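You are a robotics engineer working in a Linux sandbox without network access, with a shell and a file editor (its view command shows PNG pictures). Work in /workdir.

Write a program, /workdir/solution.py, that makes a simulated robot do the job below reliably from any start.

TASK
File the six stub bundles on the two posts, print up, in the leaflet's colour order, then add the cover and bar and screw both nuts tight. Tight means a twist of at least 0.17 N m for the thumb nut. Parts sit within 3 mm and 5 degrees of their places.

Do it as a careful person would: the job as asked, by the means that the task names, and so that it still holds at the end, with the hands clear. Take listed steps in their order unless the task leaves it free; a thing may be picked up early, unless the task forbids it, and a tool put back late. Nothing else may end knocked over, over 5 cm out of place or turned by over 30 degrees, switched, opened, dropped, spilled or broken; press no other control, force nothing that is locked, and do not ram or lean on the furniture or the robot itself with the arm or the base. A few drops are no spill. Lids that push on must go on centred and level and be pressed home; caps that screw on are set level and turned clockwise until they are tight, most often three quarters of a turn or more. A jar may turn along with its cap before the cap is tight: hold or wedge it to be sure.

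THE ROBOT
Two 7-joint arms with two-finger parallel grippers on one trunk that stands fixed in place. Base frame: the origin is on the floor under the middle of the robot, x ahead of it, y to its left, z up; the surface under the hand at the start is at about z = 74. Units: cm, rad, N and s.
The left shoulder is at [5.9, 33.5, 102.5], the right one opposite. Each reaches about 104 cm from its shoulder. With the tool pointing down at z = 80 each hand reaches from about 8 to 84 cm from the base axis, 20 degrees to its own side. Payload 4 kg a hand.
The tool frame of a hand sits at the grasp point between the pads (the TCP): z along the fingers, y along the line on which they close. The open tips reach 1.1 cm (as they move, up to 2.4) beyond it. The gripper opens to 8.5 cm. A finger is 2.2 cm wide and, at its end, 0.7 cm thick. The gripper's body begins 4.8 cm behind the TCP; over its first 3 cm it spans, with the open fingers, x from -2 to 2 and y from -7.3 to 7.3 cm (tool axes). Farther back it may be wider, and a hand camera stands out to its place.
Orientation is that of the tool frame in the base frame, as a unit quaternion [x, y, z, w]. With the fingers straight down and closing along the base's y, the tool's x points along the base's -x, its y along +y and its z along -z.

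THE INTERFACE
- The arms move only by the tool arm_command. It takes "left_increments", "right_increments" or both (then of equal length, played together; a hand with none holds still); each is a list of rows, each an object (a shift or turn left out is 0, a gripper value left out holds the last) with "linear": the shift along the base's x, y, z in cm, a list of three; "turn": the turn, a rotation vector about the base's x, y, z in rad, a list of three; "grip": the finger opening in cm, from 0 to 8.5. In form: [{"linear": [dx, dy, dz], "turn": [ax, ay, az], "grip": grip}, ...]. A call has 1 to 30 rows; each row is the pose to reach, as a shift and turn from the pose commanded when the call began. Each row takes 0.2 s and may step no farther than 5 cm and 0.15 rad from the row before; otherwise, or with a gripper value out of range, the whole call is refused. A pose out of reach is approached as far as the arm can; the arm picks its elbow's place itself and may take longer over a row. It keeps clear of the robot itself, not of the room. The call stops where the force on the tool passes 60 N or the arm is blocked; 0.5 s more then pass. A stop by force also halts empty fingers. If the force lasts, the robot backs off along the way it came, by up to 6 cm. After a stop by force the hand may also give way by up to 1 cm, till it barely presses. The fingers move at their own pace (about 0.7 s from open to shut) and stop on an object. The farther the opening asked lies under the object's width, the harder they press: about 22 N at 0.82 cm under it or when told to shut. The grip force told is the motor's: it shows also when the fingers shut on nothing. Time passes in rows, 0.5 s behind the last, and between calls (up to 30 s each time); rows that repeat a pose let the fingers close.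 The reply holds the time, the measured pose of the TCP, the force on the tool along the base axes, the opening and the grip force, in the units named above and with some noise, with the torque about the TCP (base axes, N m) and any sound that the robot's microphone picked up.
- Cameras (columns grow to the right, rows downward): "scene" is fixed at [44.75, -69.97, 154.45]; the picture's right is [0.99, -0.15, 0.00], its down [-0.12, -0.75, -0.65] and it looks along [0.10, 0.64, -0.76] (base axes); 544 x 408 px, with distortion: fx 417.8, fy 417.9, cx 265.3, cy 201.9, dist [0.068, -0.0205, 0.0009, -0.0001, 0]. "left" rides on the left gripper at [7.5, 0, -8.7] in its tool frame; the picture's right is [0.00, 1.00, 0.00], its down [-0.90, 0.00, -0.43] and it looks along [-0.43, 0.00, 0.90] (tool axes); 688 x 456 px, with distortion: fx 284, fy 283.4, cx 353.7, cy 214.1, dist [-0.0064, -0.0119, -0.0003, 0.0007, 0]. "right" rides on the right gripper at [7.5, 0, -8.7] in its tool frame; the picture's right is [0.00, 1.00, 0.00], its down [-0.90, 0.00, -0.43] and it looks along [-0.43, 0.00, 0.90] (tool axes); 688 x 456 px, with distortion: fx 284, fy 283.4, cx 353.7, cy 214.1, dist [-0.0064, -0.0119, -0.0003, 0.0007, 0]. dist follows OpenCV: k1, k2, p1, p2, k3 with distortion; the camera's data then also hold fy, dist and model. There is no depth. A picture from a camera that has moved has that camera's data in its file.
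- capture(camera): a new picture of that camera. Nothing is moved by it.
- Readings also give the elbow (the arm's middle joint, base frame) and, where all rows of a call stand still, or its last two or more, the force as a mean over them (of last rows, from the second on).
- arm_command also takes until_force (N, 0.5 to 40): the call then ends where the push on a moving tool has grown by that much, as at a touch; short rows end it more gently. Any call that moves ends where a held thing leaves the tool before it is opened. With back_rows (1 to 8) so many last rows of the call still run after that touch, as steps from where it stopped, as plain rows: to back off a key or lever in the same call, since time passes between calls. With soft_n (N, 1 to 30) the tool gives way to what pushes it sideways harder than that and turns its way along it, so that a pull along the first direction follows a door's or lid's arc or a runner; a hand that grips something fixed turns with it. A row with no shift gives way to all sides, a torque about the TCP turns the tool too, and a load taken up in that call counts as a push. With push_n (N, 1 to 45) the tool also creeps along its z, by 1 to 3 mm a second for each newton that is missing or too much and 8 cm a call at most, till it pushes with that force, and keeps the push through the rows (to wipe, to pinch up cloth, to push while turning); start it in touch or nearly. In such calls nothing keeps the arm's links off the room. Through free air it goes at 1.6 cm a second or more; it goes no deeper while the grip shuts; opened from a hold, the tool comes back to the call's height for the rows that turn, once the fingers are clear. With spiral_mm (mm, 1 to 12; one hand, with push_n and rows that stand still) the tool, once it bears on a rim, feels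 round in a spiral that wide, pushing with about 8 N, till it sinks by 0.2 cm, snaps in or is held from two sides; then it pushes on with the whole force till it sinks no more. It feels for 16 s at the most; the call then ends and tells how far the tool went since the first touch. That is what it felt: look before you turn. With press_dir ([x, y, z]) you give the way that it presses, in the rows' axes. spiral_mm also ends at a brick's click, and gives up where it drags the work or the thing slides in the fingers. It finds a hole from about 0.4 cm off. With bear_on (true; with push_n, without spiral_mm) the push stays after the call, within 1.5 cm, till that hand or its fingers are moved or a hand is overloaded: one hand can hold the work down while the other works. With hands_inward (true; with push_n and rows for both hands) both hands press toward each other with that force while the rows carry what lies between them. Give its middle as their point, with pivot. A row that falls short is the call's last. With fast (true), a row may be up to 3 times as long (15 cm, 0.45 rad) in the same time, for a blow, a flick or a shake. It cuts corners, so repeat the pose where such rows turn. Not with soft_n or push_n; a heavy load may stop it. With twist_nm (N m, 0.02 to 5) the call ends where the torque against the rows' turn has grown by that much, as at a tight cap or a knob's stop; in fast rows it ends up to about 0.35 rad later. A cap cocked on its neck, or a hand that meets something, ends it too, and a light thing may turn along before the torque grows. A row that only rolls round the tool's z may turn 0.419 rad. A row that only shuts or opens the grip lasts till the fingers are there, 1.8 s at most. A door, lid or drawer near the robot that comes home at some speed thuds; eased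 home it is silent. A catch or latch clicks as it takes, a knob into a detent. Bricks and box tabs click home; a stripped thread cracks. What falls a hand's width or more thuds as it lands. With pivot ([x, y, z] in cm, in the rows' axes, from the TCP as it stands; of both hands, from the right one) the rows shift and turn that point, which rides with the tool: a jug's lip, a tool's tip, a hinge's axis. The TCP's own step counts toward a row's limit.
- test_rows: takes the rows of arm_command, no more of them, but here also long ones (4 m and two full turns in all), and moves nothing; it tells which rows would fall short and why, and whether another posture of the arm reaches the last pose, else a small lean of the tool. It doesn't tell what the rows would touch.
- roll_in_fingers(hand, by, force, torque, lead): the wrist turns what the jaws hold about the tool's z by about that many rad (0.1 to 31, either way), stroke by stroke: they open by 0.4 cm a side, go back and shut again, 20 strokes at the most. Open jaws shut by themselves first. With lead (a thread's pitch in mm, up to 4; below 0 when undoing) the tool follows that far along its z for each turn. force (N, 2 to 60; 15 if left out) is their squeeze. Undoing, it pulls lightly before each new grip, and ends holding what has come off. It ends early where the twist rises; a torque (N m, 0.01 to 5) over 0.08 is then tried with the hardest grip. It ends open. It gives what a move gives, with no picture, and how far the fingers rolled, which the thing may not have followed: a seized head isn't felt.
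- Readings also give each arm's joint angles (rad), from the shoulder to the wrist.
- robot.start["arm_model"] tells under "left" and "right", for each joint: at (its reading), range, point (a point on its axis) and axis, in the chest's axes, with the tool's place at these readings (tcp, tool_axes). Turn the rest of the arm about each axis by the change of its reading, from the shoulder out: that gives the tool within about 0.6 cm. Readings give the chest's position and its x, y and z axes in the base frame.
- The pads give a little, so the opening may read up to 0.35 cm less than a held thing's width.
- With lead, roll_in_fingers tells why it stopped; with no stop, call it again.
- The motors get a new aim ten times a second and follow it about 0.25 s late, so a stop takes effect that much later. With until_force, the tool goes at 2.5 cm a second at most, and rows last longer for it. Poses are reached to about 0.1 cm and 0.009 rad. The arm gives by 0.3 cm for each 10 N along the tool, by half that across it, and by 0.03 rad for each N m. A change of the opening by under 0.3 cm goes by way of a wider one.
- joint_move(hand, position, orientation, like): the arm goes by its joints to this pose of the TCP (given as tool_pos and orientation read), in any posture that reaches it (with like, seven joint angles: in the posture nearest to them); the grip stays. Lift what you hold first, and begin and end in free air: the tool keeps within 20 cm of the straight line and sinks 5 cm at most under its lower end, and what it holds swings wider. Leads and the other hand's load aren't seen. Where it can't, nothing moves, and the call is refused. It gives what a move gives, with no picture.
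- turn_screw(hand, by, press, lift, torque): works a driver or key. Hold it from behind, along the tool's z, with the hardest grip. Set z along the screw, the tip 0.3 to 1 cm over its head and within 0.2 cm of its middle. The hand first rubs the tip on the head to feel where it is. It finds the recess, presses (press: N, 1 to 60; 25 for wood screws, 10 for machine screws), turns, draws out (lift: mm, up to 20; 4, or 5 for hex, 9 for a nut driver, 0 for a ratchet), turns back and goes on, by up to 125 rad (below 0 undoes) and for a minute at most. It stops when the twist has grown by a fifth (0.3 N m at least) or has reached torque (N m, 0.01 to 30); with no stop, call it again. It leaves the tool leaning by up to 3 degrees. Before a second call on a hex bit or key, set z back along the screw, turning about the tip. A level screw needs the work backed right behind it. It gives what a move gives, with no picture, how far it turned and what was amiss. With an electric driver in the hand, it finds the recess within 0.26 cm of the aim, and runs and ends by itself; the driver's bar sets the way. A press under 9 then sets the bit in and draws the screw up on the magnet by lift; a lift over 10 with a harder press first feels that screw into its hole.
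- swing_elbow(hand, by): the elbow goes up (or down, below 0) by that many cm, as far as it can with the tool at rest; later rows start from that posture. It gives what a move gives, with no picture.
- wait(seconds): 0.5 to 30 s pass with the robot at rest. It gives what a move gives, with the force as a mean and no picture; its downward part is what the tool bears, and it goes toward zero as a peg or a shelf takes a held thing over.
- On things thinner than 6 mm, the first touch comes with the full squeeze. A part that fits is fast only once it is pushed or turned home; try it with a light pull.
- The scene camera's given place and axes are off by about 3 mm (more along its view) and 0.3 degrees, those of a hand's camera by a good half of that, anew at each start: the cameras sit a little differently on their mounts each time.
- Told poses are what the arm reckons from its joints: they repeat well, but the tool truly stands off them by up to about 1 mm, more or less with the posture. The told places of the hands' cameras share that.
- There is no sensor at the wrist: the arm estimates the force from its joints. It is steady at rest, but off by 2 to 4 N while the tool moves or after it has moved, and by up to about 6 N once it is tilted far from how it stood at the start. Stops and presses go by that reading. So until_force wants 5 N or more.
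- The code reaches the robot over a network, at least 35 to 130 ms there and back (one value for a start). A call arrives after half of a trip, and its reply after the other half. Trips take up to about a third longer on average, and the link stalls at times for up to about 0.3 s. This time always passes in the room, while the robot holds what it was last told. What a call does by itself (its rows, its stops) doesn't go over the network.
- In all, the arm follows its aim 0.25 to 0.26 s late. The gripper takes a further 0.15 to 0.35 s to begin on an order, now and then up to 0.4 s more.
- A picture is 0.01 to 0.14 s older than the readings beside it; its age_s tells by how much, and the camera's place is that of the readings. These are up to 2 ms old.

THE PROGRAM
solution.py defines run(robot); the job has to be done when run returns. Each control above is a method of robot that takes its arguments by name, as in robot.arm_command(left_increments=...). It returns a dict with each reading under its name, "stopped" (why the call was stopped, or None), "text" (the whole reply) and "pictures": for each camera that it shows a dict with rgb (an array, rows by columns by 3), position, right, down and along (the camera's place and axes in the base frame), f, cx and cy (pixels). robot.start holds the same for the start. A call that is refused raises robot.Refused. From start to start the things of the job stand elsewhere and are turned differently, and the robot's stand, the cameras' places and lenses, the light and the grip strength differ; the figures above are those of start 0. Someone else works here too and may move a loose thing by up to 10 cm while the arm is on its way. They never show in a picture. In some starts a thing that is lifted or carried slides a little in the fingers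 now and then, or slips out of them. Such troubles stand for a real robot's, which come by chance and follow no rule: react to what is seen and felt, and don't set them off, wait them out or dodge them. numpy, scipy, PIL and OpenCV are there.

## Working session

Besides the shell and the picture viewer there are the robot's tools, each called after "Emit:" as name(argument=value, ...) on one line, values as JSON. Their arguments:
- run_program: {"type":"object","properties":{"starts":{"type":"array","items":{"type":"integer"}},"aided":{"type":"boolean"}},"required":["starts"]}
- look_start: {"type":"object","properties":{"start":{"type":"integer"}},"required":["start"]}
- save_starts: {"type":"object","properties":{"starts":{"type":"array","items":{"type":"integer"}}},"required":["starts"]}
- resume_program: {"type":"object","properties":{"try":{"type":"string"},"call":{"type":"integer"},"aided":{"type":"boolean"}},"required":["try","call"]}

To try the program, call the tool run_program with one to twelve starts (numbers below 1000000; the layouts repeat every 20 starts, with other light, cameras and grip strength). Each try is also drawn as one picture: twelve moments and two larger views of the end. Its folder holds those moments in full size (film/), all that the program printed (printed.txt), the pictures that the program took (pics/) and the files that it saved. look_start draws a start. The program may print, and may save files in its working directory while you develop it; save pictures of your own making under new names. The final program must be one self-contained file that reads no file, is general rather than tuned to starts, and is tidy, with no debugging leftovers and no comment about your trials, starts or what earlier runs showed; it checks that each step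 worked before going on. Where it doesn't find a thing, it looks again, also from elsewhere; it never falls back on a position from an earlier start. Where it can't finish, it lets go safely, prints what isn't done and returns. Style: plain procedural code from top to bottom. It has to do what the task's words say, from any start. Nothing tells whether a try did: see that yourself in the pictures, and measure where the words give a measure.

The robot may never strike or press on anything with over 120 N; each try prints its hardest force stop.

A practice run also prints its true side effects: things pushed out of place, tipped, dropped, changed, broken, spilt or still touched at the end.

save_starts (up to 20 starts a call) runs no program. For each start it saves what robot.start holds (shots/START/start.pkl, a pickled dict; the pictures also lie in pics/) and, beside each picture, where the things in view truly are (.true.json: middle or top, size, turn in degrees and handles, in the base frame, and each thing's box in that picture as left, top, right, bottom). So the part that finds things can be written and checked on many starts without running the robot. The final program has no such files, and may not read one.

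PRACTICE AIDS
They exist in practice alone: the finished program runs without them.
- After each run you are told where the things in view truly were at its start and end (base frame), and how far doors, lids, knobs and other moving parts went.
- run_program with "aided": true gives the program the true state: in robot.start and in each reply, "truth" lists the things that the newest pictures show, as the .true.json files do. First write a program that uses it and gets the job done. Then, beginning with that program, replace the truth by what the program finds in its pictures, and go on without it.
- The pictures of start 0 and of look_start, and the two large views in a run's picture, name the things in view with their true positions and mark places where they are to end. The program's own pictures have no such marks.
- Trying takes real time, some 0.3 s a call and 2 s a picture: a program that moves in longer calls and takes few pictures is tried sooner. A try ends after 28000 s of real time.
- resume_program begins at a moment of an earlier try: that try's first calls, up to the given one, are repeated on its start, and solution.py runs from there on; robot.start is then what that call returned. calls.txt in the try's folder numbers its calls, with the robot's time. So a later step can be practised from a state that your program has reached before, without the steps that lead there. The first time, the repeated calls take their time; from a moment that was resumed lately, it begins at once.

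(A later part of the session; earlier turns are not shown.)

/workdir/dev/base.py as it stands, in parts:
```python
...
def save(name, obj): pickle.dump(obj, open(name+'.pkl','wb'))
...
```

Emit:
run_program(starts=[220,221,222,223,224,225,226,227,228,229,230,231])

```text
start 220: the program ran to its end; ended at 1311 s after 455 calls; force stops 0; side effects: none; picture: runs/024_start220/film.png
truly, at the start (base frame, cm): two-post bill file middle [45.7, 3.1, 78.4], turned -161.0 degrees; blue stub bundle middle [71.0, -33.0, 74.4], turned 55.0 degrees; yellow stub bundle middle [62.5, 14.0, 74.4], turned -92.0 degrees; orange stub bundle middle [67.6, -3.7, 74.4], turned -120.0 degrees; green stub bundle middle [49.3, 31.9, 74.4], turned -165.0 degrees; pink stub bundle middle [45.5, 17.7, 74.4], turned 13.0 degrees; purple stub bundle middle [46.7, -33.9, 74.4], turned 32.0 degrees; red file cover middle [77.8, 19.4, 75.3], turned -117.0 degrees; clamp bar middle [84.1, 16.1, 75.4], turned -117.0 degrees; thumb nut middle [76.9, 5.0, 74.7], turned -15.0 degrees; thumb nut middle [55.8, -9.2, 74.7], turned 117.0 degrees; cover rest middle [80.2, 18.1, 74.6], turned -117.0 degrees
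truly, at the end (base frame, cm): two-post bill file middle [45.7, 3.1, 78.4], turned -161.0 degrees; blue stub bundle middle [45.7, 3.1, 75.8], turned -161.0 degrees; yellow stub bundle middle [45.6, 3.1, 76.7], turned -161.0 degrees; orange stub bundle middle [45.7, 3.0, 77.6], turned -161.0 degrees; green stub bundle middle [45.7, 3.0, 78.5], turned -161.0 degrees; pink stub bundle middle [45.7, 3.0, 79.4], turned -161.0 degrees; purple stub bundle middle [45.7, 3.0, 80.3], turned -161.0 degrees; red file cover middle [45.7, 3.0, 80.9], turned -161.0 degrees; clamp bar middle [46.2, 1.6, 81.3], turned -161.0 degrees; thumb nut middle [42.9, 0.4, 82.2], turned 134.0 degrees; thumb nut middle [49.5, 2.7, 82.2], turned 1.0 degrees
cover: it left the fingers
cover: the fingers did not close on it
cover: the fingers did not close on it
cover: it left the fingers
Filed blue, yellow, orange, green, pink, purple, the cover and the bar; both nuts are tight.

start 221: the program ran to its end; ended at 1061 s after 410 calls; force stops 0; side effects: none; picture: runs/024_start221/film.png
truly, at the start (base frame, cm): two-post bill file middle [72.0, -9.6, 78.4], turned 168.0 degrees; blue stub bundle middle [34.5, -34.0, 74.4], turned 37.0 degrees; yellow stub bundle middle [56.9, 11.9, 74.4], turned -86.0 degrees; orange stub bundle middle [68.5, -23.9, 74.4], turned -33.0 degrees; green stub bundle middle [59.9, 32.3, 74.4], turned -66.0 degrees; pink stub bundle middle [43.4, 12.4, 74.4], turned -75.0 degrees; purple stub bundle middle [46.0, -9.2, 74.4], turned -161.0 degrees; red file cover middle [71.6, 15.8, 75.3], turned -96.0 degrees; clamp bar middle [78.6, 15.0, 75.4], turned -96.0 degrees; thumb nut middle [57.8, -39.6, 74.7], turned 72.0 degrees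; thumb nut middle [69.6, -37.8, 74.7], turned -121.0 degrees; cover rest middle [74.4, 15.5, 74.6], turned -96.0 degrees
truly, at the end (base frame, cm): two-post bill file middle [72.0, -9.6, 78.4], turned 168.0 degrees; blue stub bundle middle [71.9, -9.5, 75.8], turned 168.0 degrees; yellow stub bundle middle [72.1, -9.7, 76.7], turned 168.0 degrees; orange stub bundle middle [72.0, -9.6, 77.6], turned 168.0 degrees; green stub bundle middle [72.1, -9.6, 78.5], turned 168.0 degrees; pink stub bundle middle [72.0, -9.7, 79.4], turned 168.0 degrees; purple stub bundle middle [72.0, -9.6, 80.3], turned 168.0 degrees; red file cover middle [72.0, -9.7, 80.9], turned 168.0 degrees; clamp bar middle [71.7, -11.2, 81.3], turned 168.0 degrees; thumb nut middle [68.2, -10.5, 82.2], turned -87.0 degrees; thumb nut middle [75.1, -11.9, 82.2], turned -89.0 degrees
cover: the fingers did not close on it
Filed blue, yellow, orange, green, pink, purple, the cover and the bar; both nuts are tight.

start 222: the program ran to its end; ended at 1012 s after 366 calls; force stops 0; side effects: none; picture: runs/024_start222/film.png
truly, at the start (base frame, cm): two-post bill file middle [51.3, -29.3, 78.4], turned 2.0 degrees; blue stub bundle middle [65.8, -47.3, 74.4], turned 163.0 degrees; yellow stub bundle middle [55.9, 23.3, 74.4], turned 54.0 degrees; orange stub bundle middle [76.3, -32.8, 74.4], turned 70.0 degrees; green stub bundle middle [73.4, 28.7, 74.4], turned 148.0 degrees; pink stub bundle middle [42.8, 3.3, 74.4], turned 153.0 degrees; purple stub bundle middle [70.8, -10.1, 74.4], turned -81.0 degrees; red file cover middle [79.1, 11.9, 75.3], turned -90.0 degrees; clamp bar middle [86.2, 11.9, 75.4], turned -90.0 degrees; thumb nut middle [53.6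, -14.5, 74.7], turned -86.0 degrees; thumb nut middle [74.4, -21.0, 74.7], turned -79.0 degrees
truly, at the end (base frame, cm): two-post bill file middle [51.3, -29.3, 78.4], turned 2.0 degrees; blue stub bundle middle [51.3, -29.2, 75.8], turned 1.0 degrees; yellow stub bundle middle [51.2, -29.3, 76.7], turned 2.0 degrees; orange stub bundle middle [51.2, -29.2, 77.6], turned 2.0 degrees; green stub bundle middle [51.2, -29.2, 78.5], turned 2.0 degrees; pink stub bundle middle [51.2, -29.2, 79.4], turned 2.0 degrees; purple stub bundle middle [51.3, -29.3, 80.3], turned 2.0 degrees; red file cover middle [51.2, -29.3, 80.9], turned 3.0 degrees; clamp bar middle [51.2, -27.7, 81.3], turned -178.0 degrees; thumb nut middle [54.7, -27.6, 82.2], turned 63.0 degrees; thumb nut middle [47.7, -27.8, 82.2], turned 168.0 degrees
Filed blue, yellow, orange, green, pink, purple, the cover and the bar; both nuts are tight.

start 223: the program ran to its end; ended at 938 s after 324 calls; force stops 0; side effects: none; picture: runs/024_start223/film.png
truly, at the start (base frame, cm): two-post bill file middle [41.0, 14.6, 78.4], turned -171.0 degrees; blue stub bundle middle [43.4, -36.0, 74.4], turned 14.0 degrees; yellow stub bundle middle [71.8, 33.7, 74.4], turned -170.0 degrees; orange stub bundle middle [66.8, -18.9, 74.4], turned -36.0 degrees; green stub bundle middle [54.5, 34.2, 74.4], turned -79.0 degrees; pink stub bundle middle [44.9, -4.2, 74.4], turned -11.0 degrees; purple stub bundle middle [45.8, -16.4, 74.4], turned -152.0 degrees; red file cover middle [66.2, 16.4, 75.3], turned -81.0 degrees; clamp bar middle [73.2, 17.5, 75.4], turned -81.0 degrees; thumb nut middle [58.2, 8.8, 74.7], turned -89.0 degrees; thumb nut middle [63.0, -40.7,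 74.7], turned 135.0 degrees; cover rest middle [69.0, 16.9, 74.6], turned -81.0 degrees; filing leaflet middle [94.4, -8.1, 87.3], turned -94.0 degrees
truly, at the end (base frame, cm): two-post bill file middle [41.0, 14.5, 78.4], turned -171.0 degrees; blue stub bundle middle [41.0, 14.6, 75.8], turned -171.0 degrees; yellow stub bundle middle [41.0, 14.5, 76.7], turned -171.0 degrees; orange stub bundle middle [41.1, 14.5, 77.6], turned -171.0 degrees; green stub bundle middle [41.1, 14.6, 78.5], turned -171.0 degrees; pink stub bundle middle [41.0, 14.5, 79.4], turned -171.0 degrees; purple stub bundle middle [41.0, 14.4, 80.3], turned -171.0 degrees; red file cover middle [41.0, 14.4, 80.9], turned -171.0 degrees; clamp bar middle [41.3, 12.9, 81.3], turned 9.0 degrees; thumb nut middle [37.8, 12.4, 82.2], turned 69.0 degrees; thumb nut middle [44.7, 13.5, 82.2], turned 90.0 degrees
cover: the fingers did not close on it
Filed blue, yellow, orange, green, pink, purple, the cover and the bar; both nuts are tight.

start 224: the program ran to its end; ended at 915 s after 328 calls; force stops 0; side effects: none; picture: runs/024_start224/film.png
truly, at the start (base frame, cm): two-post bill file middle [65.6, -13.8, 78.4], turned -11.0 degrees; blue stub bundle middle [77.5, -43.3, 74.4], turned -163.0 degrees; yellow stub bundle middle [58.4, 15.7, 74.4], turned 177.0 degrees; orange stub bundle middle [58.9, -31.5, 74.4], turned 77.0 degrees; green stub bundle middle [40.9, 22.2, 74.4], turned 60.0 degrees; pink stub bundle middle [40.1, -12.2, 74.4], turned -17.0 degrees; purple stub bundle middle [39.3, -26.4, 74.4], turned -84.0 degrees; red file cover middle [71.7, 7.0, 75.3], turned -90.0 degrees; clamp bar middle [78.8, 7.0, 75.4], turned -90.0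 degrees; thumb nut middle [64.1, 0.1, 74.7], turned 118.0 degrees; thumb nut middle [78.3, -27.1, 74.7], turned 53.0 degrees; cover rest middle [74.5, 7.0, 74.6], turned -90.0 degrees
truly, at the end (base frame, cm): two-post bill file middle [65.6, -13.7, 78.4], turned -11.0 degrees; blue stub bundle middle [65.7, -13.7, 75.8], turned -11.0 degrees; yellow stub bundle middle [65.7, -13.7, 76.7], turned -11.0 degrees; orange stub bundle middle [65.7, -13.7, 77.6], turned -10.0 degrees; green stub bundle middle [65.7, -13.7, 78.5], turned -11.0 degrees; pink stub bundle middle [65.6, -13.7, 79.4], turned -10.0 degrees; purple stub bundle middle [65.6, -13.7, 80.3], turned -10.0 degrees; red file cover middle [65.6, -13.7, 80.9], turned -11.0 degrees; clamp bar middle [66.0, -12.2, 81.3], turned 169.0 degrees; thumb nut middle [69.4, -12.8, 82.2], turned -96.0 degrees; thumb nut middle [62.5, -11.5, 82.2], turned -40.0 degrees
Filed blue, yellow, orange, green, pink, purple, the cover and the bar; both nuts are tight.

start 225: the program ran to its end; ended at 1137 s after 478 calls; force stops 0; side effects: none; picture: runs/024_start225/film.png
truly, at the start (base frame, cm): two-post bill file middle [70.2, -7.8, 78.4], turned -24.0 degrees; blue stub bundle middle [66.2, -57.9, 74.4], turned -99.0 degrees; yellow stub bundle middle [65.5, 13.2, 74.4], turned -77.0 degrees; orange stub bundle middle [66.7, -33.9, 74.4], turned -85.0 degrees; green stub bundle middle [53.3, 34.9, 74.4], turned -1.0 degrees; pink stub bundle middle [50.6, 4.6, 74.4], turned -177.0 degrees; purple stub bundle middle [46.9, -17.1, 74.4], turned -74.0 degrees; red file cover middle [75.7, 16.8, 75.3], turned -89.0 degrees; clamp bar middle [82.8, 17.0, 75.4], turned -89.0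 degrees; thumb nut middle [75.6, -22.5, 74.7], turned 55.0 degrees; thumb nut middle [77.2, -33.0, 74.7], turned 49.0 degrees
truly, at the end (base frame, cm): two-post bill file middle [70.2, -7.9, 78.4], turned -25.0 degrees; blue stub bundle middle [70.3, -7.9, 75.8], turned -25.0 degrees; yellow stub bundle middle [70.2, -7.9, 76.7], turned -25.0 degrees; orange stub bundle middle [70.2, -7.9, 77.6], turned -24.0 degrees; green stub bundle middle [70.3, -7.9, 78.5], turned -24.0 degrees; pink stub bundle middle [70.2, -8.0, 79.4], turned -25.0 degrees; purple stub bundle middle [70.1, -7.9, 80.3], turned -25.0 degrees; red file cover middle [70.2, -7.9, 80.9], turned -25.0 degrees; clamp bar middle [70.9, -6.4, 81.3], turned 155.0 degrees; thumb nut middle [67.7, -5.0, 82.2], turned -55.0 degrees; thumb nut middle [74.0, -7.9, 82.2], turned -117.0 degrees
blue: it left the fingers
blue: it left the fingers
yellow: it jammed on the posts
yellow: it slid in the fingers
Filed blue, yellow, orange, green, pink, purple, the cover and the bar; both nuts are tight.

start 226: the program ran to its end; ended at 1080 s after 429 calls; force stops 0; side effects: none; picture: runs/024_start226/film.png
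truly, at the start (base frame, cm): two-post bill file middle [42.0, 16.5, 78.4], turned -158.0 degrees; blue stub bundle middle [61.3, -34.0, 74.4], turned 21.0 degrees; yellow stub bundle middle [58.1, 12.2, 74.4], turned -79.0 degrees; orange stub bundle middle [67.3, -13.4, 74.4], turned -128.0 degrees; green stub bundle middle [61.3, 33.5, 74.4], turned -106.0 degrees; pink stub bundle middle [39.2, 39.5, 74.4], turned -114.0 degrees; purple stub bundle middle [44.7, -31.3, 74.4], turned -100.0 degrees; red file cover middle [75.4, 19.1, 75.3], turned -66.0 degrees; clamp bar middle [81.8, 22.0, 75.4], turned -66.0 degrees; thumb nut middle [50.1, -9.1, 74.7], turned 74.0 degrees; thumb nut middle [44.3, -3.2, 74.7], turned 151.0 degrees
truly, at the end (base frame, cm): two-post bill file middle [41.9, 16.4, 78.4], turned -159.0 degrees; blue stub bundle middle [41.9, 16.3, 75.8], turned -158.0 degrees; yellow stub bundle middle [41.9, 16.4, 76.7], turned -158.0 degrees; orange stub bundle middle [42.0, 16.4, 77.6], turned -158.0 degrees; green stub bundle middle [41.9, 16.3, 78.5], turned -158.0 degrees; pink stub bundle middle [41.9, 16.4, 79.4], turned -158.0 degrees; purple stub bundle middle [42.0, 16.4, 80.3], turned -158.0 degrees; red file cover middle [41.9, 16.4, 80.9], turned -158.0 degrees; clamp bar middle [42.6, 14.9, 81.3], turned 22.0 degrees; thumb nut middle [39.3, 13.6, 82.2], turned -85.0 degrees; thumb nut middle [45.8, 16.2, 82.2], turned 59.0 degrees
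blue: it left the fingers
pink: it left the fingers
cover: it left the fingers
bar: it left the fingers
Filed blue, yellow, orange, green, pink, purple, the cover and the bar; both nuts are tight.

start 227: the program ran to its end; ended at 937 s after 354 calls; force stops 0; side effects: none; picture: runs/024_start227/film.png
truly, at the start (base frame, cm): two-post bill file middle [61.5, -5.6, 78.4], turned -81.0 degrees; blue stub bundle middle [41.0, -38.1, 74.4], turned 6.0 degrees; yellow stub bundle middle [61.2, 13.8, 74.4], turned -81.0 degrees; orange stub bundle middle [48.6, -1.9, 74.4], turned -97.0 degrees; green stub bundle middle [70.3, 39.8, 74.4], turned 52.0 degrees; pink stub bundle middle [41.2, 32.6, 74.4], turned 3.0 degrees; purple stub bundle middle [37.7, -20.5, 74.4], turned 4.0 degrees; red file cover middle [72.1, 22.1, 75.3], turned -98.0 degrees; clamp bar middle [79.1, 21.1, 75.4], turned -98.0 degrees; thumb nut middle [51.7, -22.3, 74.7], turned -142.0 degrees; thumb nut middle [61.2, -19.1, 74.7], turned -61.0 degrees
truly, at the end (base frame, cm): two-post bill file middle [61.6, -5.6, 78.4], turned -81.0 degrees; blue stub bundle middle [61.7, -5.6, 75.8], turned -81.0 degrees; yellow stub bundle middle [61.6, -5.6, 76.7], turned -82.0 degrees; orange stub bundle middle [61.7, -5.6, 77.6], turned -82.0 degrees; green stub bundle middle [61.6, -5.5, 78.5], turned -81.0 degrees; pink stub bundle middle [61.7, -5.5, 79.4], turned -81.0 degrees; purple stub bundle middle [61.5, -5.6, 80.3], turned -82.0 degrees; red file cover middle [61.6, -5.5, 80.9], turned -82.0 degrees; clamp bar middle [63.1, -5.4, 81.3], turned -81.0 degrees; thumb nut middle [62.6, -1.9, 82.2], turned 100.0 degrees; thumb nut middle [63.7, -8.8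, 82.2], turned 111.0 degrees
blue: it left the fingers
blue: it slid in the fingers
blue: it left the fingers
purple: it left the fingers
Filed blue, yellow, orange, green, pink, purple, the cover and the bar; both nuts are tight.

start 228: the program ran to its end; ended at 976 s after 357 calls; force stops 0; side effects: none; picture: runs/024_start228/film.png
truly, at the start (base frame, cm): two-post bill file middle [62.1, -12.8, 78.4], turned -105.0 degrees; blue stub bundle middle [70.4, -42.6, 74.4], turned 80.0 degrees; yellow stub bundle middle [60.8, 6.8, 74.4], turned -77.0 degrees; orange stub bundle middle [37.7, -31.8, 74.4], turned -127.0 degrees; green stub bundle middle [39.8, 15.6, 74.4], turned -84.0 degrees; pink stub bundle middle [43.6, -6.4, 74.4], turned -149.0 degrees; purple stub bundle middle [58.1, -32.2, 74.4], turned 100.0 degrees; red file cover middle [74.8, 14.7, 75.3], turned -115.0 degrees; clamp bar middle [81.2, 11.6, 75.4], turned -115.0 degrees; thumb nut middle [77.3, -9.1, 74.7], turned -84.0 degrees; thumb nut middle [78.2, -33.5, 74.7], turned -180.0 degrees
truly, at the end (base frame, cm): two-post bill file middle [62.1, -12.8, 78.4], turned -105.0 degrees; blue stub bundle middle [62.2, -12.7, 75.8], turned -105.0 degrees; yellow stub bundle middle [62.2, -12.8, 76.7], turned -105.0 degrees; orange stub bundle middle [62.1, -12.8, 77.6], turned -105.0 degrees; green stub bundle middle [62.2, -12.7, 78.5], turned -105.0 degrees; pink stub bundle middle [62.2, -12.7, 79.4], turned -105.0 degrees; purple stub bundle middle [62.1, -12.8, 80.3], turned -105.0 degrees; red file cover middle [62.2, -12.7, 80.9], turned -105.0 degrees; clamp bar middle [63.7, -13.1, 81.3], turned -105.0 degrees; thumb nut middle [62.8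, -16.6, 82.2], turned 80.0 degrees; thumb nut middle [64.6, -9.8, 82.2], turned 72.0 degrees
orange: a finger came down on something
cover: it does not sit in the fingers as it should
Filed blue, yellow, orange, green, pink, purple, the cover and the bar; both nuts are tight.

start 229: the program ran to its end; ended at 949 s after 338 calls; force stops 0; side effects: none; picture: runs/024_start229/film.png
truly, at the start (base frame, cm): two-post bill file middle [70.0, -12.6, 78.4], turned -80.0 degrees; blue stub bundle middle [44.6, -45.1, 74.4], turned 179.0 degrees; yellow stub bundle middle [49.8, -13.7, 74.4], turned 158.0 degrees; orange stub bundle middle [70.3, -43.5, 74.4], turned -80.0 degrees; green stub bundle middle [71.7, 31.1, 74.4], turned 144.0 degrees; pink stub bundle middle [64.8, 7.3, 74.4], turned -84.0 degrees; purple stub bundle middle [60.1, -37.2, 74.4], turned -95.0 degrees; red file cover middle [82.2, 11.1, 75.3], turned -123.0 degrees; clamp bar middle [88.1, 7.2, 75.4], turned -123.0 degrees; thumb nut middle [52.8, -28.4, 74.7], turned 33.0 degrees; thumb nut middle [56.5, -23.8, 74.7], turned 176.0 degrees; cover rest middle [84.5, 9.5, 74.6], turned -123.0 degrees
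truly, at the end (base frame, cm): two-post bill file middle [70.0, -12.6, 78.4], turned -81.0 degrees; blue stub bundle middle [70.1, -12.6, 75.8], turned -81.0 degrees; yellow stub bundle middle [70.1, -12.6, 76.7], turned -81.0 degrees; orange stub bundle middle [70.1, -12.6, 77.6], turned -81.0 degrees; green stub bundle middle [70.1, -12.6, 78.5], turned -81.0 degrees; pink stub bundle middle [70.1, -12.6, 79.4], turned -81.0 degrees; purple stub bundle middle [70.1, -12.6, 80.3], turned -81.0 degrees; red file cover middle [70.0, -12.6, 80.9], turned -80.0 degrees; clamp bar middle [71.6, -12.3, 81.3], turned -81.0 degrees; thumb nut middle [72.1, -15.8, 82.2], turned -176.0 degrees; thumb nut middle [71.0, -8.9, 82.2], turned 66.0 degrees
Filed blue, yellow, orange, green, pink, purple, the cover and the bar; both nuts are tight.

start 230: the program ran to its end; ended at 1009 s after 363 calls; force stops 0; side effects: none; picture: runs/024_start230/film.png
truly, at the start (base frame, cm): two-post bill file middle [69.8, -6.6, 78.4], turned -166.0 degrees; blue stub bundle middle [45.2, -21.8, 74.4], turned -86.0 degrees; yellow stub bundle middle [62.9, 14.8, 74.4], turned -91.0 degrees; orange stub bundle middle [75.6, -42.1, 74.4], turned -125.0 degrees; green stub bundle middle [63.1, 34.0, 74.4], turned -81.0 degrees; pink stub bundle middle [53.1, 7.7, 74.4], turned 100.0 degrees; purple stub bundle middle [62.8, -30.0, 74.4], turned -80.0 degrees; red file cover middle [71.7, 17.0, 75.3], turned -90.0 degrees; clamp bar middle [78.8, 17.0, 75.4], turned -90.0 degrees; thumb nut middle [76.9, 5.3, 74.7], turned 61.0 degrees; thumb nut middle [76.4, -24.3, 74.7], turned 97.0 degrees; cover rest middle [74.5, 17.0, 74.6], turned -90.0 degrees
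truly, at the end (base frame, cm): two-post bill file middle [69.8, -6.7, 78.4], turned -166.0 degrees; blue stub bundle middle [69.9, -6.6, 75.8], turned -167.0 degrees; yellow stub bundle middle [69.8, -6.6, 76.7], turned -166.0 degrees; orange stub bundle middle [69.7, -6.7, 77.6], turned -166.0 degrees; green stub bundle middle [69.8, -6.7, 78.5], turned -166.0 degrees; pink stub bundle middle [69.8, -6.7, 79.4], turned -166.0 degrees; purple stub bundle middle [69.8, -6.7, 80.3], turned -166.0 degrees; red file cover middle [69.7, -6.8, 80.9], turned -166.0 degrees; clamp bar middle [70.2, -8.2, 81.3], turned -166.0 degrees; thumb nut middle [66.8, -9.1, 82.2], turned -125.0 degrees; thumb nut middle [73.6, -7.4, 82.2], turned -2.0 degrees
Filed blue, yellow, orange, green, pink, purple, the cover and the bar; both nuts are tight.

start 231: the program ran to its end; ended at 1287 s after 539 calls; force stops 0; side effects: none; picture: runs/024_start231/film.png
truly, at the start (base frame, cm): two-post bill file middle [67.6, -13.9, 78.4], turned -32.0 degrees; blue stub bundle middle [49.5, -44.6, 74.4], turned 1.0 degrees; yellow stub bundle middle [57.9, 5.5, 74.4], turned -102.0 degrees; orange stub bundle middle [46.8, -12.7, 74.4], turned 178.0 degrees; green stub bundle middle [78.2, 24.7, 74.4], turned 9.0 degrees; pink stub bundle middle [56.4, 24.2, 74.4], turned 115.0 degrees; purple stub bundle middle [42.2, -30.3, 74.4], turned -100.0 degrees; red file cover middle [73.9, 8.5, 75.3], turned -74.0 degrees; clamp bar middle [80.7, 10.5, 75.4], turned -74.0 degrees; thumb nut middle [54.3, -31.0, 74.7], turned -97.0 degrees; thumb nut middle [69.2, -31.2, 74.7], turned 143.0 degrees; cover rest middle [76.6, 9.3, 74.6], turned -74.0 degrees
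truly, at the end (base frame, cm): two-post bill file middle [67.6, -13.9, 78.4], turned -32.0 degrees; blue stub bundle middle [67.7, -13.8, 75.8], turned -32.0 degrees; yellow stub bundle middle [67.7, -13.8, 76.7], turned -32.0 degrees; orange stub bundle middle [67.6, -13.8, 77.6], turned -32.0 degrees; green stub bundle middle [67.7, -13.9, 78.5], turned -32.0 degrees; pink stub bundle middle [67.7, -13.8, 79.4], turned -32.0 degrees; purple stub bundle middle [67.7, -13.8, 80.3], turned -32.0 degrees; red file cover middle [67.7, -13.8, 80.9], turned -32.0 degrees; clamp bar middle [68.5, -12.6, 81.3], turned -32.0 degrees; thumb nut middle [65.5, -10.6, 82.2], turned 175.0 degrees
second nut: it does not lie on the file
second nut: it does not lie on the file
Filed blue, yellow, orange, green, pink, purple, the cover and the bar; both nuts are tight.
```

View /workdir/runs/024_start231/film.png

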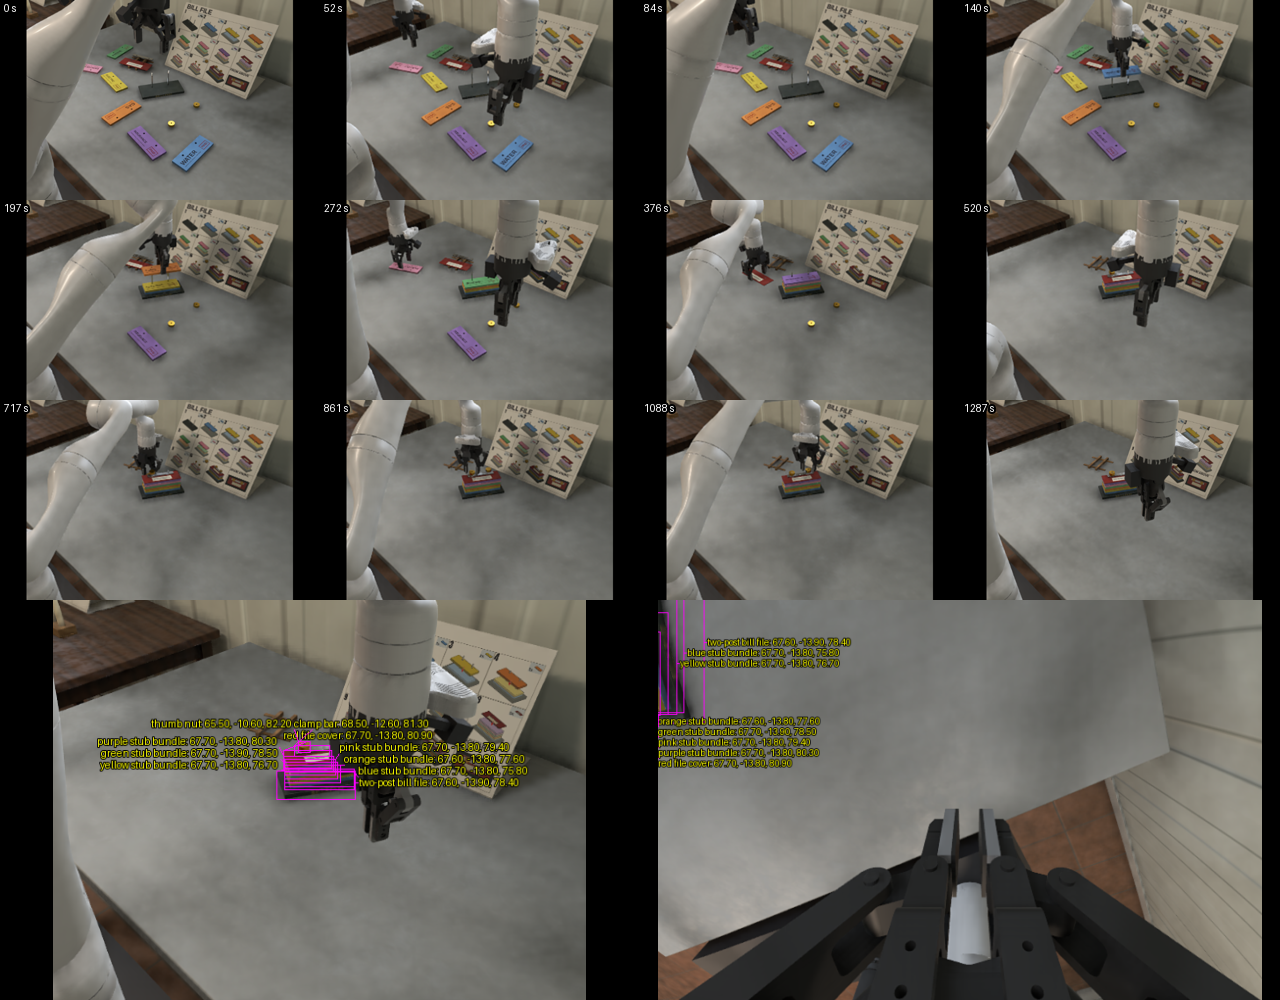

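```bash
cd /workdir/runs/024_start231; ls; ls pics | tail -60; ls film; tail -240 calls.txt | cut -c1-220
```

```text
calls.txt
film
film.png
pics
printed.txt
solution.py
367_left.json
367_left.png
369_left.json
369_left.png
371_left.json
371_left.png
373_left.json
373_left.png
376_right.json
376_right.png
378_right.json
378_right.png
380_right.json
380_right.png
382_right.json
382_right.png
385_right.json
385_right.png
387_right.json
387_right.png
389_right.json
389_right.png
405_right.json
405_right.png
435_right.json
435_right.png
445_right.json
445_right.png
448_right.json
448_right.png
464_right.json
464_right.png
477_right.json
477_right.png
480_right.json
480_right.png
482_right.json
482_right.png
484_right.json
484_right.png
486_right.json
486_right.png
488_right.json
488_right.png
520_right.json
520_right.png
529_right.json
529_right.png
532_right.json
532_right.png
540_right.json
540_right.png
542_right.json
542_right.png
558_right.json
558_right.png
574_right.json
574_right.png
586_right.json
586_right.png
00_0s.png
01_52s.png
02_84s.png
03_140s.png
04_197s.png
05_272s.png
06_376s.png
07_520s.png
08_717s.png
09_861s.png
10_1088s.png
11_1287s.png
300 487.7 s arm_command
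301 489.5 s arm_command
302 489.6 s capture
303 491.0 s arm_command
304 491.1 s capture
305 492.7 s arm_command
306 492.8 s capture
307 495.6 s arm_command
308 495.7 s capture
309 501.8 s arm_command
310 503.7 s arm_command
311 503.8 s capture
312 505.9 s arm_command
313 505.9 s capture
314 508.1 s arm_command
315 508.2 s capture
316 510.1 s arm_command
317 514.9 s arm_command
318 516.1 s arm_command
319 516.2 s capture
320 518.3 s arm_command
321 518.4 s capture
322 520.5 s arm_command
323 520.5 s capture
324 524.0 s arm_command
325 524.1 s capture
326 526.3 s arm_command
327 526.4 s capture
328 528.5 s arm_command
329 528.5 s capture
330 531.1 s arm_command
331 531.2 s capture
332 532.7 s arm_command
333 535.2 s arm_command
334 535.3 s capture
335 537.5 s arm_command
336 537.6 s capture
337 539.7 s arm_command
338 539.8 s capture
339 542.2 s arm_command
340 542.3 s capture
341 549.7 s arm_command
342 549.8 s capture
343 551.2 s arm_command
344 551.3 s capture
345 553.0 s arm_command
346 553.1 s capture
347 559.5 s arm_command
348 563.3 s arm_command
349 564.4 s arm_command
350 566.6 s arm_command
351 568.0 s arm_command
352 569.2 s arm_command
353 570.5 s arm_command
354 572.8 s arm_command
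355 575.4 s arm_command
356 576.6 s arm_command
357 577.7 s arm_command
358 579.0 s arm_command
359 582.6 s arm_command
360 586.7 s arm_command
361 586.8 s capture
362 588.5 s arm_command
363 589.5 s arm_command
364 590.4 s arm_command
365 591.4 s arm_command
366 593.4 s arm_command
367 594.4 s arm_command
368 595.4 s arm_command
369 598.4 s arm_command
370 599.2 s arm_command
371 601.1 s arm_command
372 602.3 s arm_command
373 604.4 s arm_command
374 607.6 s arm_command
375 611.6 s arm_command
376 612.8 s arm_command
377 614.7 s arm_command
378 616.5 s arm_command
379 617.9 s arm_command
380 622.1 s arm_command
381 626.9 s arm_command
382 628.1 s arm_command
383 629.9 s arm_command
384 632.8 s arm_command
385 633.9 s arm_command
386 635.1 s arm_command
387 636.2 s arm_command
388 639.6 s arm_command
389 643.1 s arm_command
390 643.2 s capture
391 644.8 s arm_command
392 645.8 s arm_command
393 647.6 s arm_command
394 648.4 s arm_command
395 649.4 s arm_command
396 652.4 s arm_command
397 653.2 s arm_command
398 655.0 s arm_command
399 655.1 s capture
400 656.4 s arm_command
401 659.4 s arm_command
402 659.5 s capture
403 661.6 s arm_command
404 662.6 s arm_command
405 663.6 s arm_command
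406 664.6 s arm_command
407 666.8 s arm_command
408 667.8 s arm_command
409 669.7 s arm_command
410 670.7 s arm_command
411 671.7 s arm_command
412 673.9 s arm_command
413 674.9 s arm_command
414 677.0 s arm_command
415 678.0 s arm_command
416 679.5 s arm_command
417 679.6 s capture
418 681.1 s arm_command
419 682.1 s arm_command
420 683.1 s arm_command
421 685.1 s arm_command
422 686.1 s arm_command
423 687.0 s arm_command
424 687.8 s arm_command
425 688.8 s arm_command
426 689.6 s arm_command
427 690.6 s arm_command
428 692.2 s arm_command
429 693.2 s arm_command
430 693.3 s capture
431 694.4 s arm_command
432 696.1 s arm_command
433 696.2 s capture
434 697.6 s arm_command
435 697.7 s capture
436 699.5 s arm_command
437 699.6 s capture
438 701.8 s arm_command
439 701.9 s capture
440 705.1 s arm_command
441 705.1 s capture
442 707.5 s arm_command
443 708.5 s arm_command
444 709.5 s arm_command
445 710.5 s arm_command
446 712.5 s arm_command
447 713.3 s arm_command
448 714.3 s arm_command
449 717.3 s arm_command
450 718.1 s arm_command
451 720.0 s arm_command
452 721.1 s arm_command
453 723.2 s arm_command
454 726.4 s arm_command
455 731.3 s arm_command
456 733.5 s arm_command
457 734.6 s arm_command
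458 736.7 s arm_command
459 738.3 s arm_command
460 739.5 s arm_command
461 743.3 s arm_command
462 748.1 s arm_command
463 749.3 s arm_command
464 751.4 s arm_command
465 754.3 s arm_command
466 755.5 s arm_command
467 756.7 s arm_command
468 757.8 s arm_command
469 761.3 s arm_command
470 764.7 s arm_command
471 764.8 s capture
472 766.5 s arm_command
473 767.4 s arm_command
474 769.4 s arm_command
475 770.1 s arm_command
476 771.2 s arm_command
477 774.3 s arm_command
478 775.1 s arm_command
479 776.8 s arm_command
480 776.8 s capture
481 778.1 s arm_command
482 780.5 s arm_command
483 780.5 s capture
484 782.7 s arm_command
485 784.4 s arm_command
486 785.4 s arm_command
487 787.6 s arm_command
488 788.4 s arm_command
489 790.2 s arm_command
490 791.2 s arm_command
491 791.3 s capture
492 792.6 s arm_command
493 792.6 s capture
494 794.2 s arm_command
495 795.8 s arm_command
496 796.8 s arm_command
497 861.3 s roll_in_fingers
498 921.2 s roll_in_fingers
499 1009.5 s roll_in_fingers
500 1012.5 s arm_command
501 1013.9 s arm_command
502 1016.4 s arm_command
503 1017.4 s arm_command
504 1019.1 s arm_command
505 1019.2 s capture
506 1020.3 s arm_command
507 1022.2 s arm_command
508 1023.3 s arm_command
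509 1024.3 s arm_command
510 1087.9 s roll_in_fingers
511 1160.1 s roll_in_fingers
512 1225.1 s roll_in_fingers
513 1227.6 s arm_command
514 1228.8 s arm_command
515 1231.2 s arm_command
516 1232.2 s arm_command
517 1233.8 s arm_command
518 1233.9 s capture
519 1235.0 s arm_command
520 1237.0 s arm_command
521 1238.0 s arm_command
522 1239.0 s arm_command
523 1240.0 s arm_command
524 1251.8 s roll_in_fingers
525 1252.6 s arm_command
526 1253.8 s arm_command
527 1256.2 s arm_command
528 1257.2 s arm_command
529 1258.9 s arm_command
530 1259.0 s capture
531 1260.6 s arm_command
532 1262.6 s arm_command
533 1263.5 s arm_command
534 1277.1 s roll_in_fingers
535 1278.5 s arm_command
536 1279.9 s arm_command
537 1282.3 s arm_command
538 1283.3 s arm_command
539 1286.7 s arm_command
```

```bash
cd /workdir/runs/024_start231; python - <<'E'
from PIL import Image, ImageDraw
names=['405','435','445','448','464','477','480','482','488','520','529','532','540','558','574','586']
W,H=516,342
im=Image.new('RGB',(W*4,H*4))
for i,n in enumerate(names):
    p=Image.open(f'pics/{n}_right.png').convert('RGB').crop((170,60,540,305)).resize((W,H),Image.LANCZOS)
    ImageDraw.Draw(p).text((4,4),n,fill=(255,255,0))
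    im.paste(p,((i%4)*W,(i//4)*H))
im.save('/tmp/m231.png')
E
```

```text
(no output)
```

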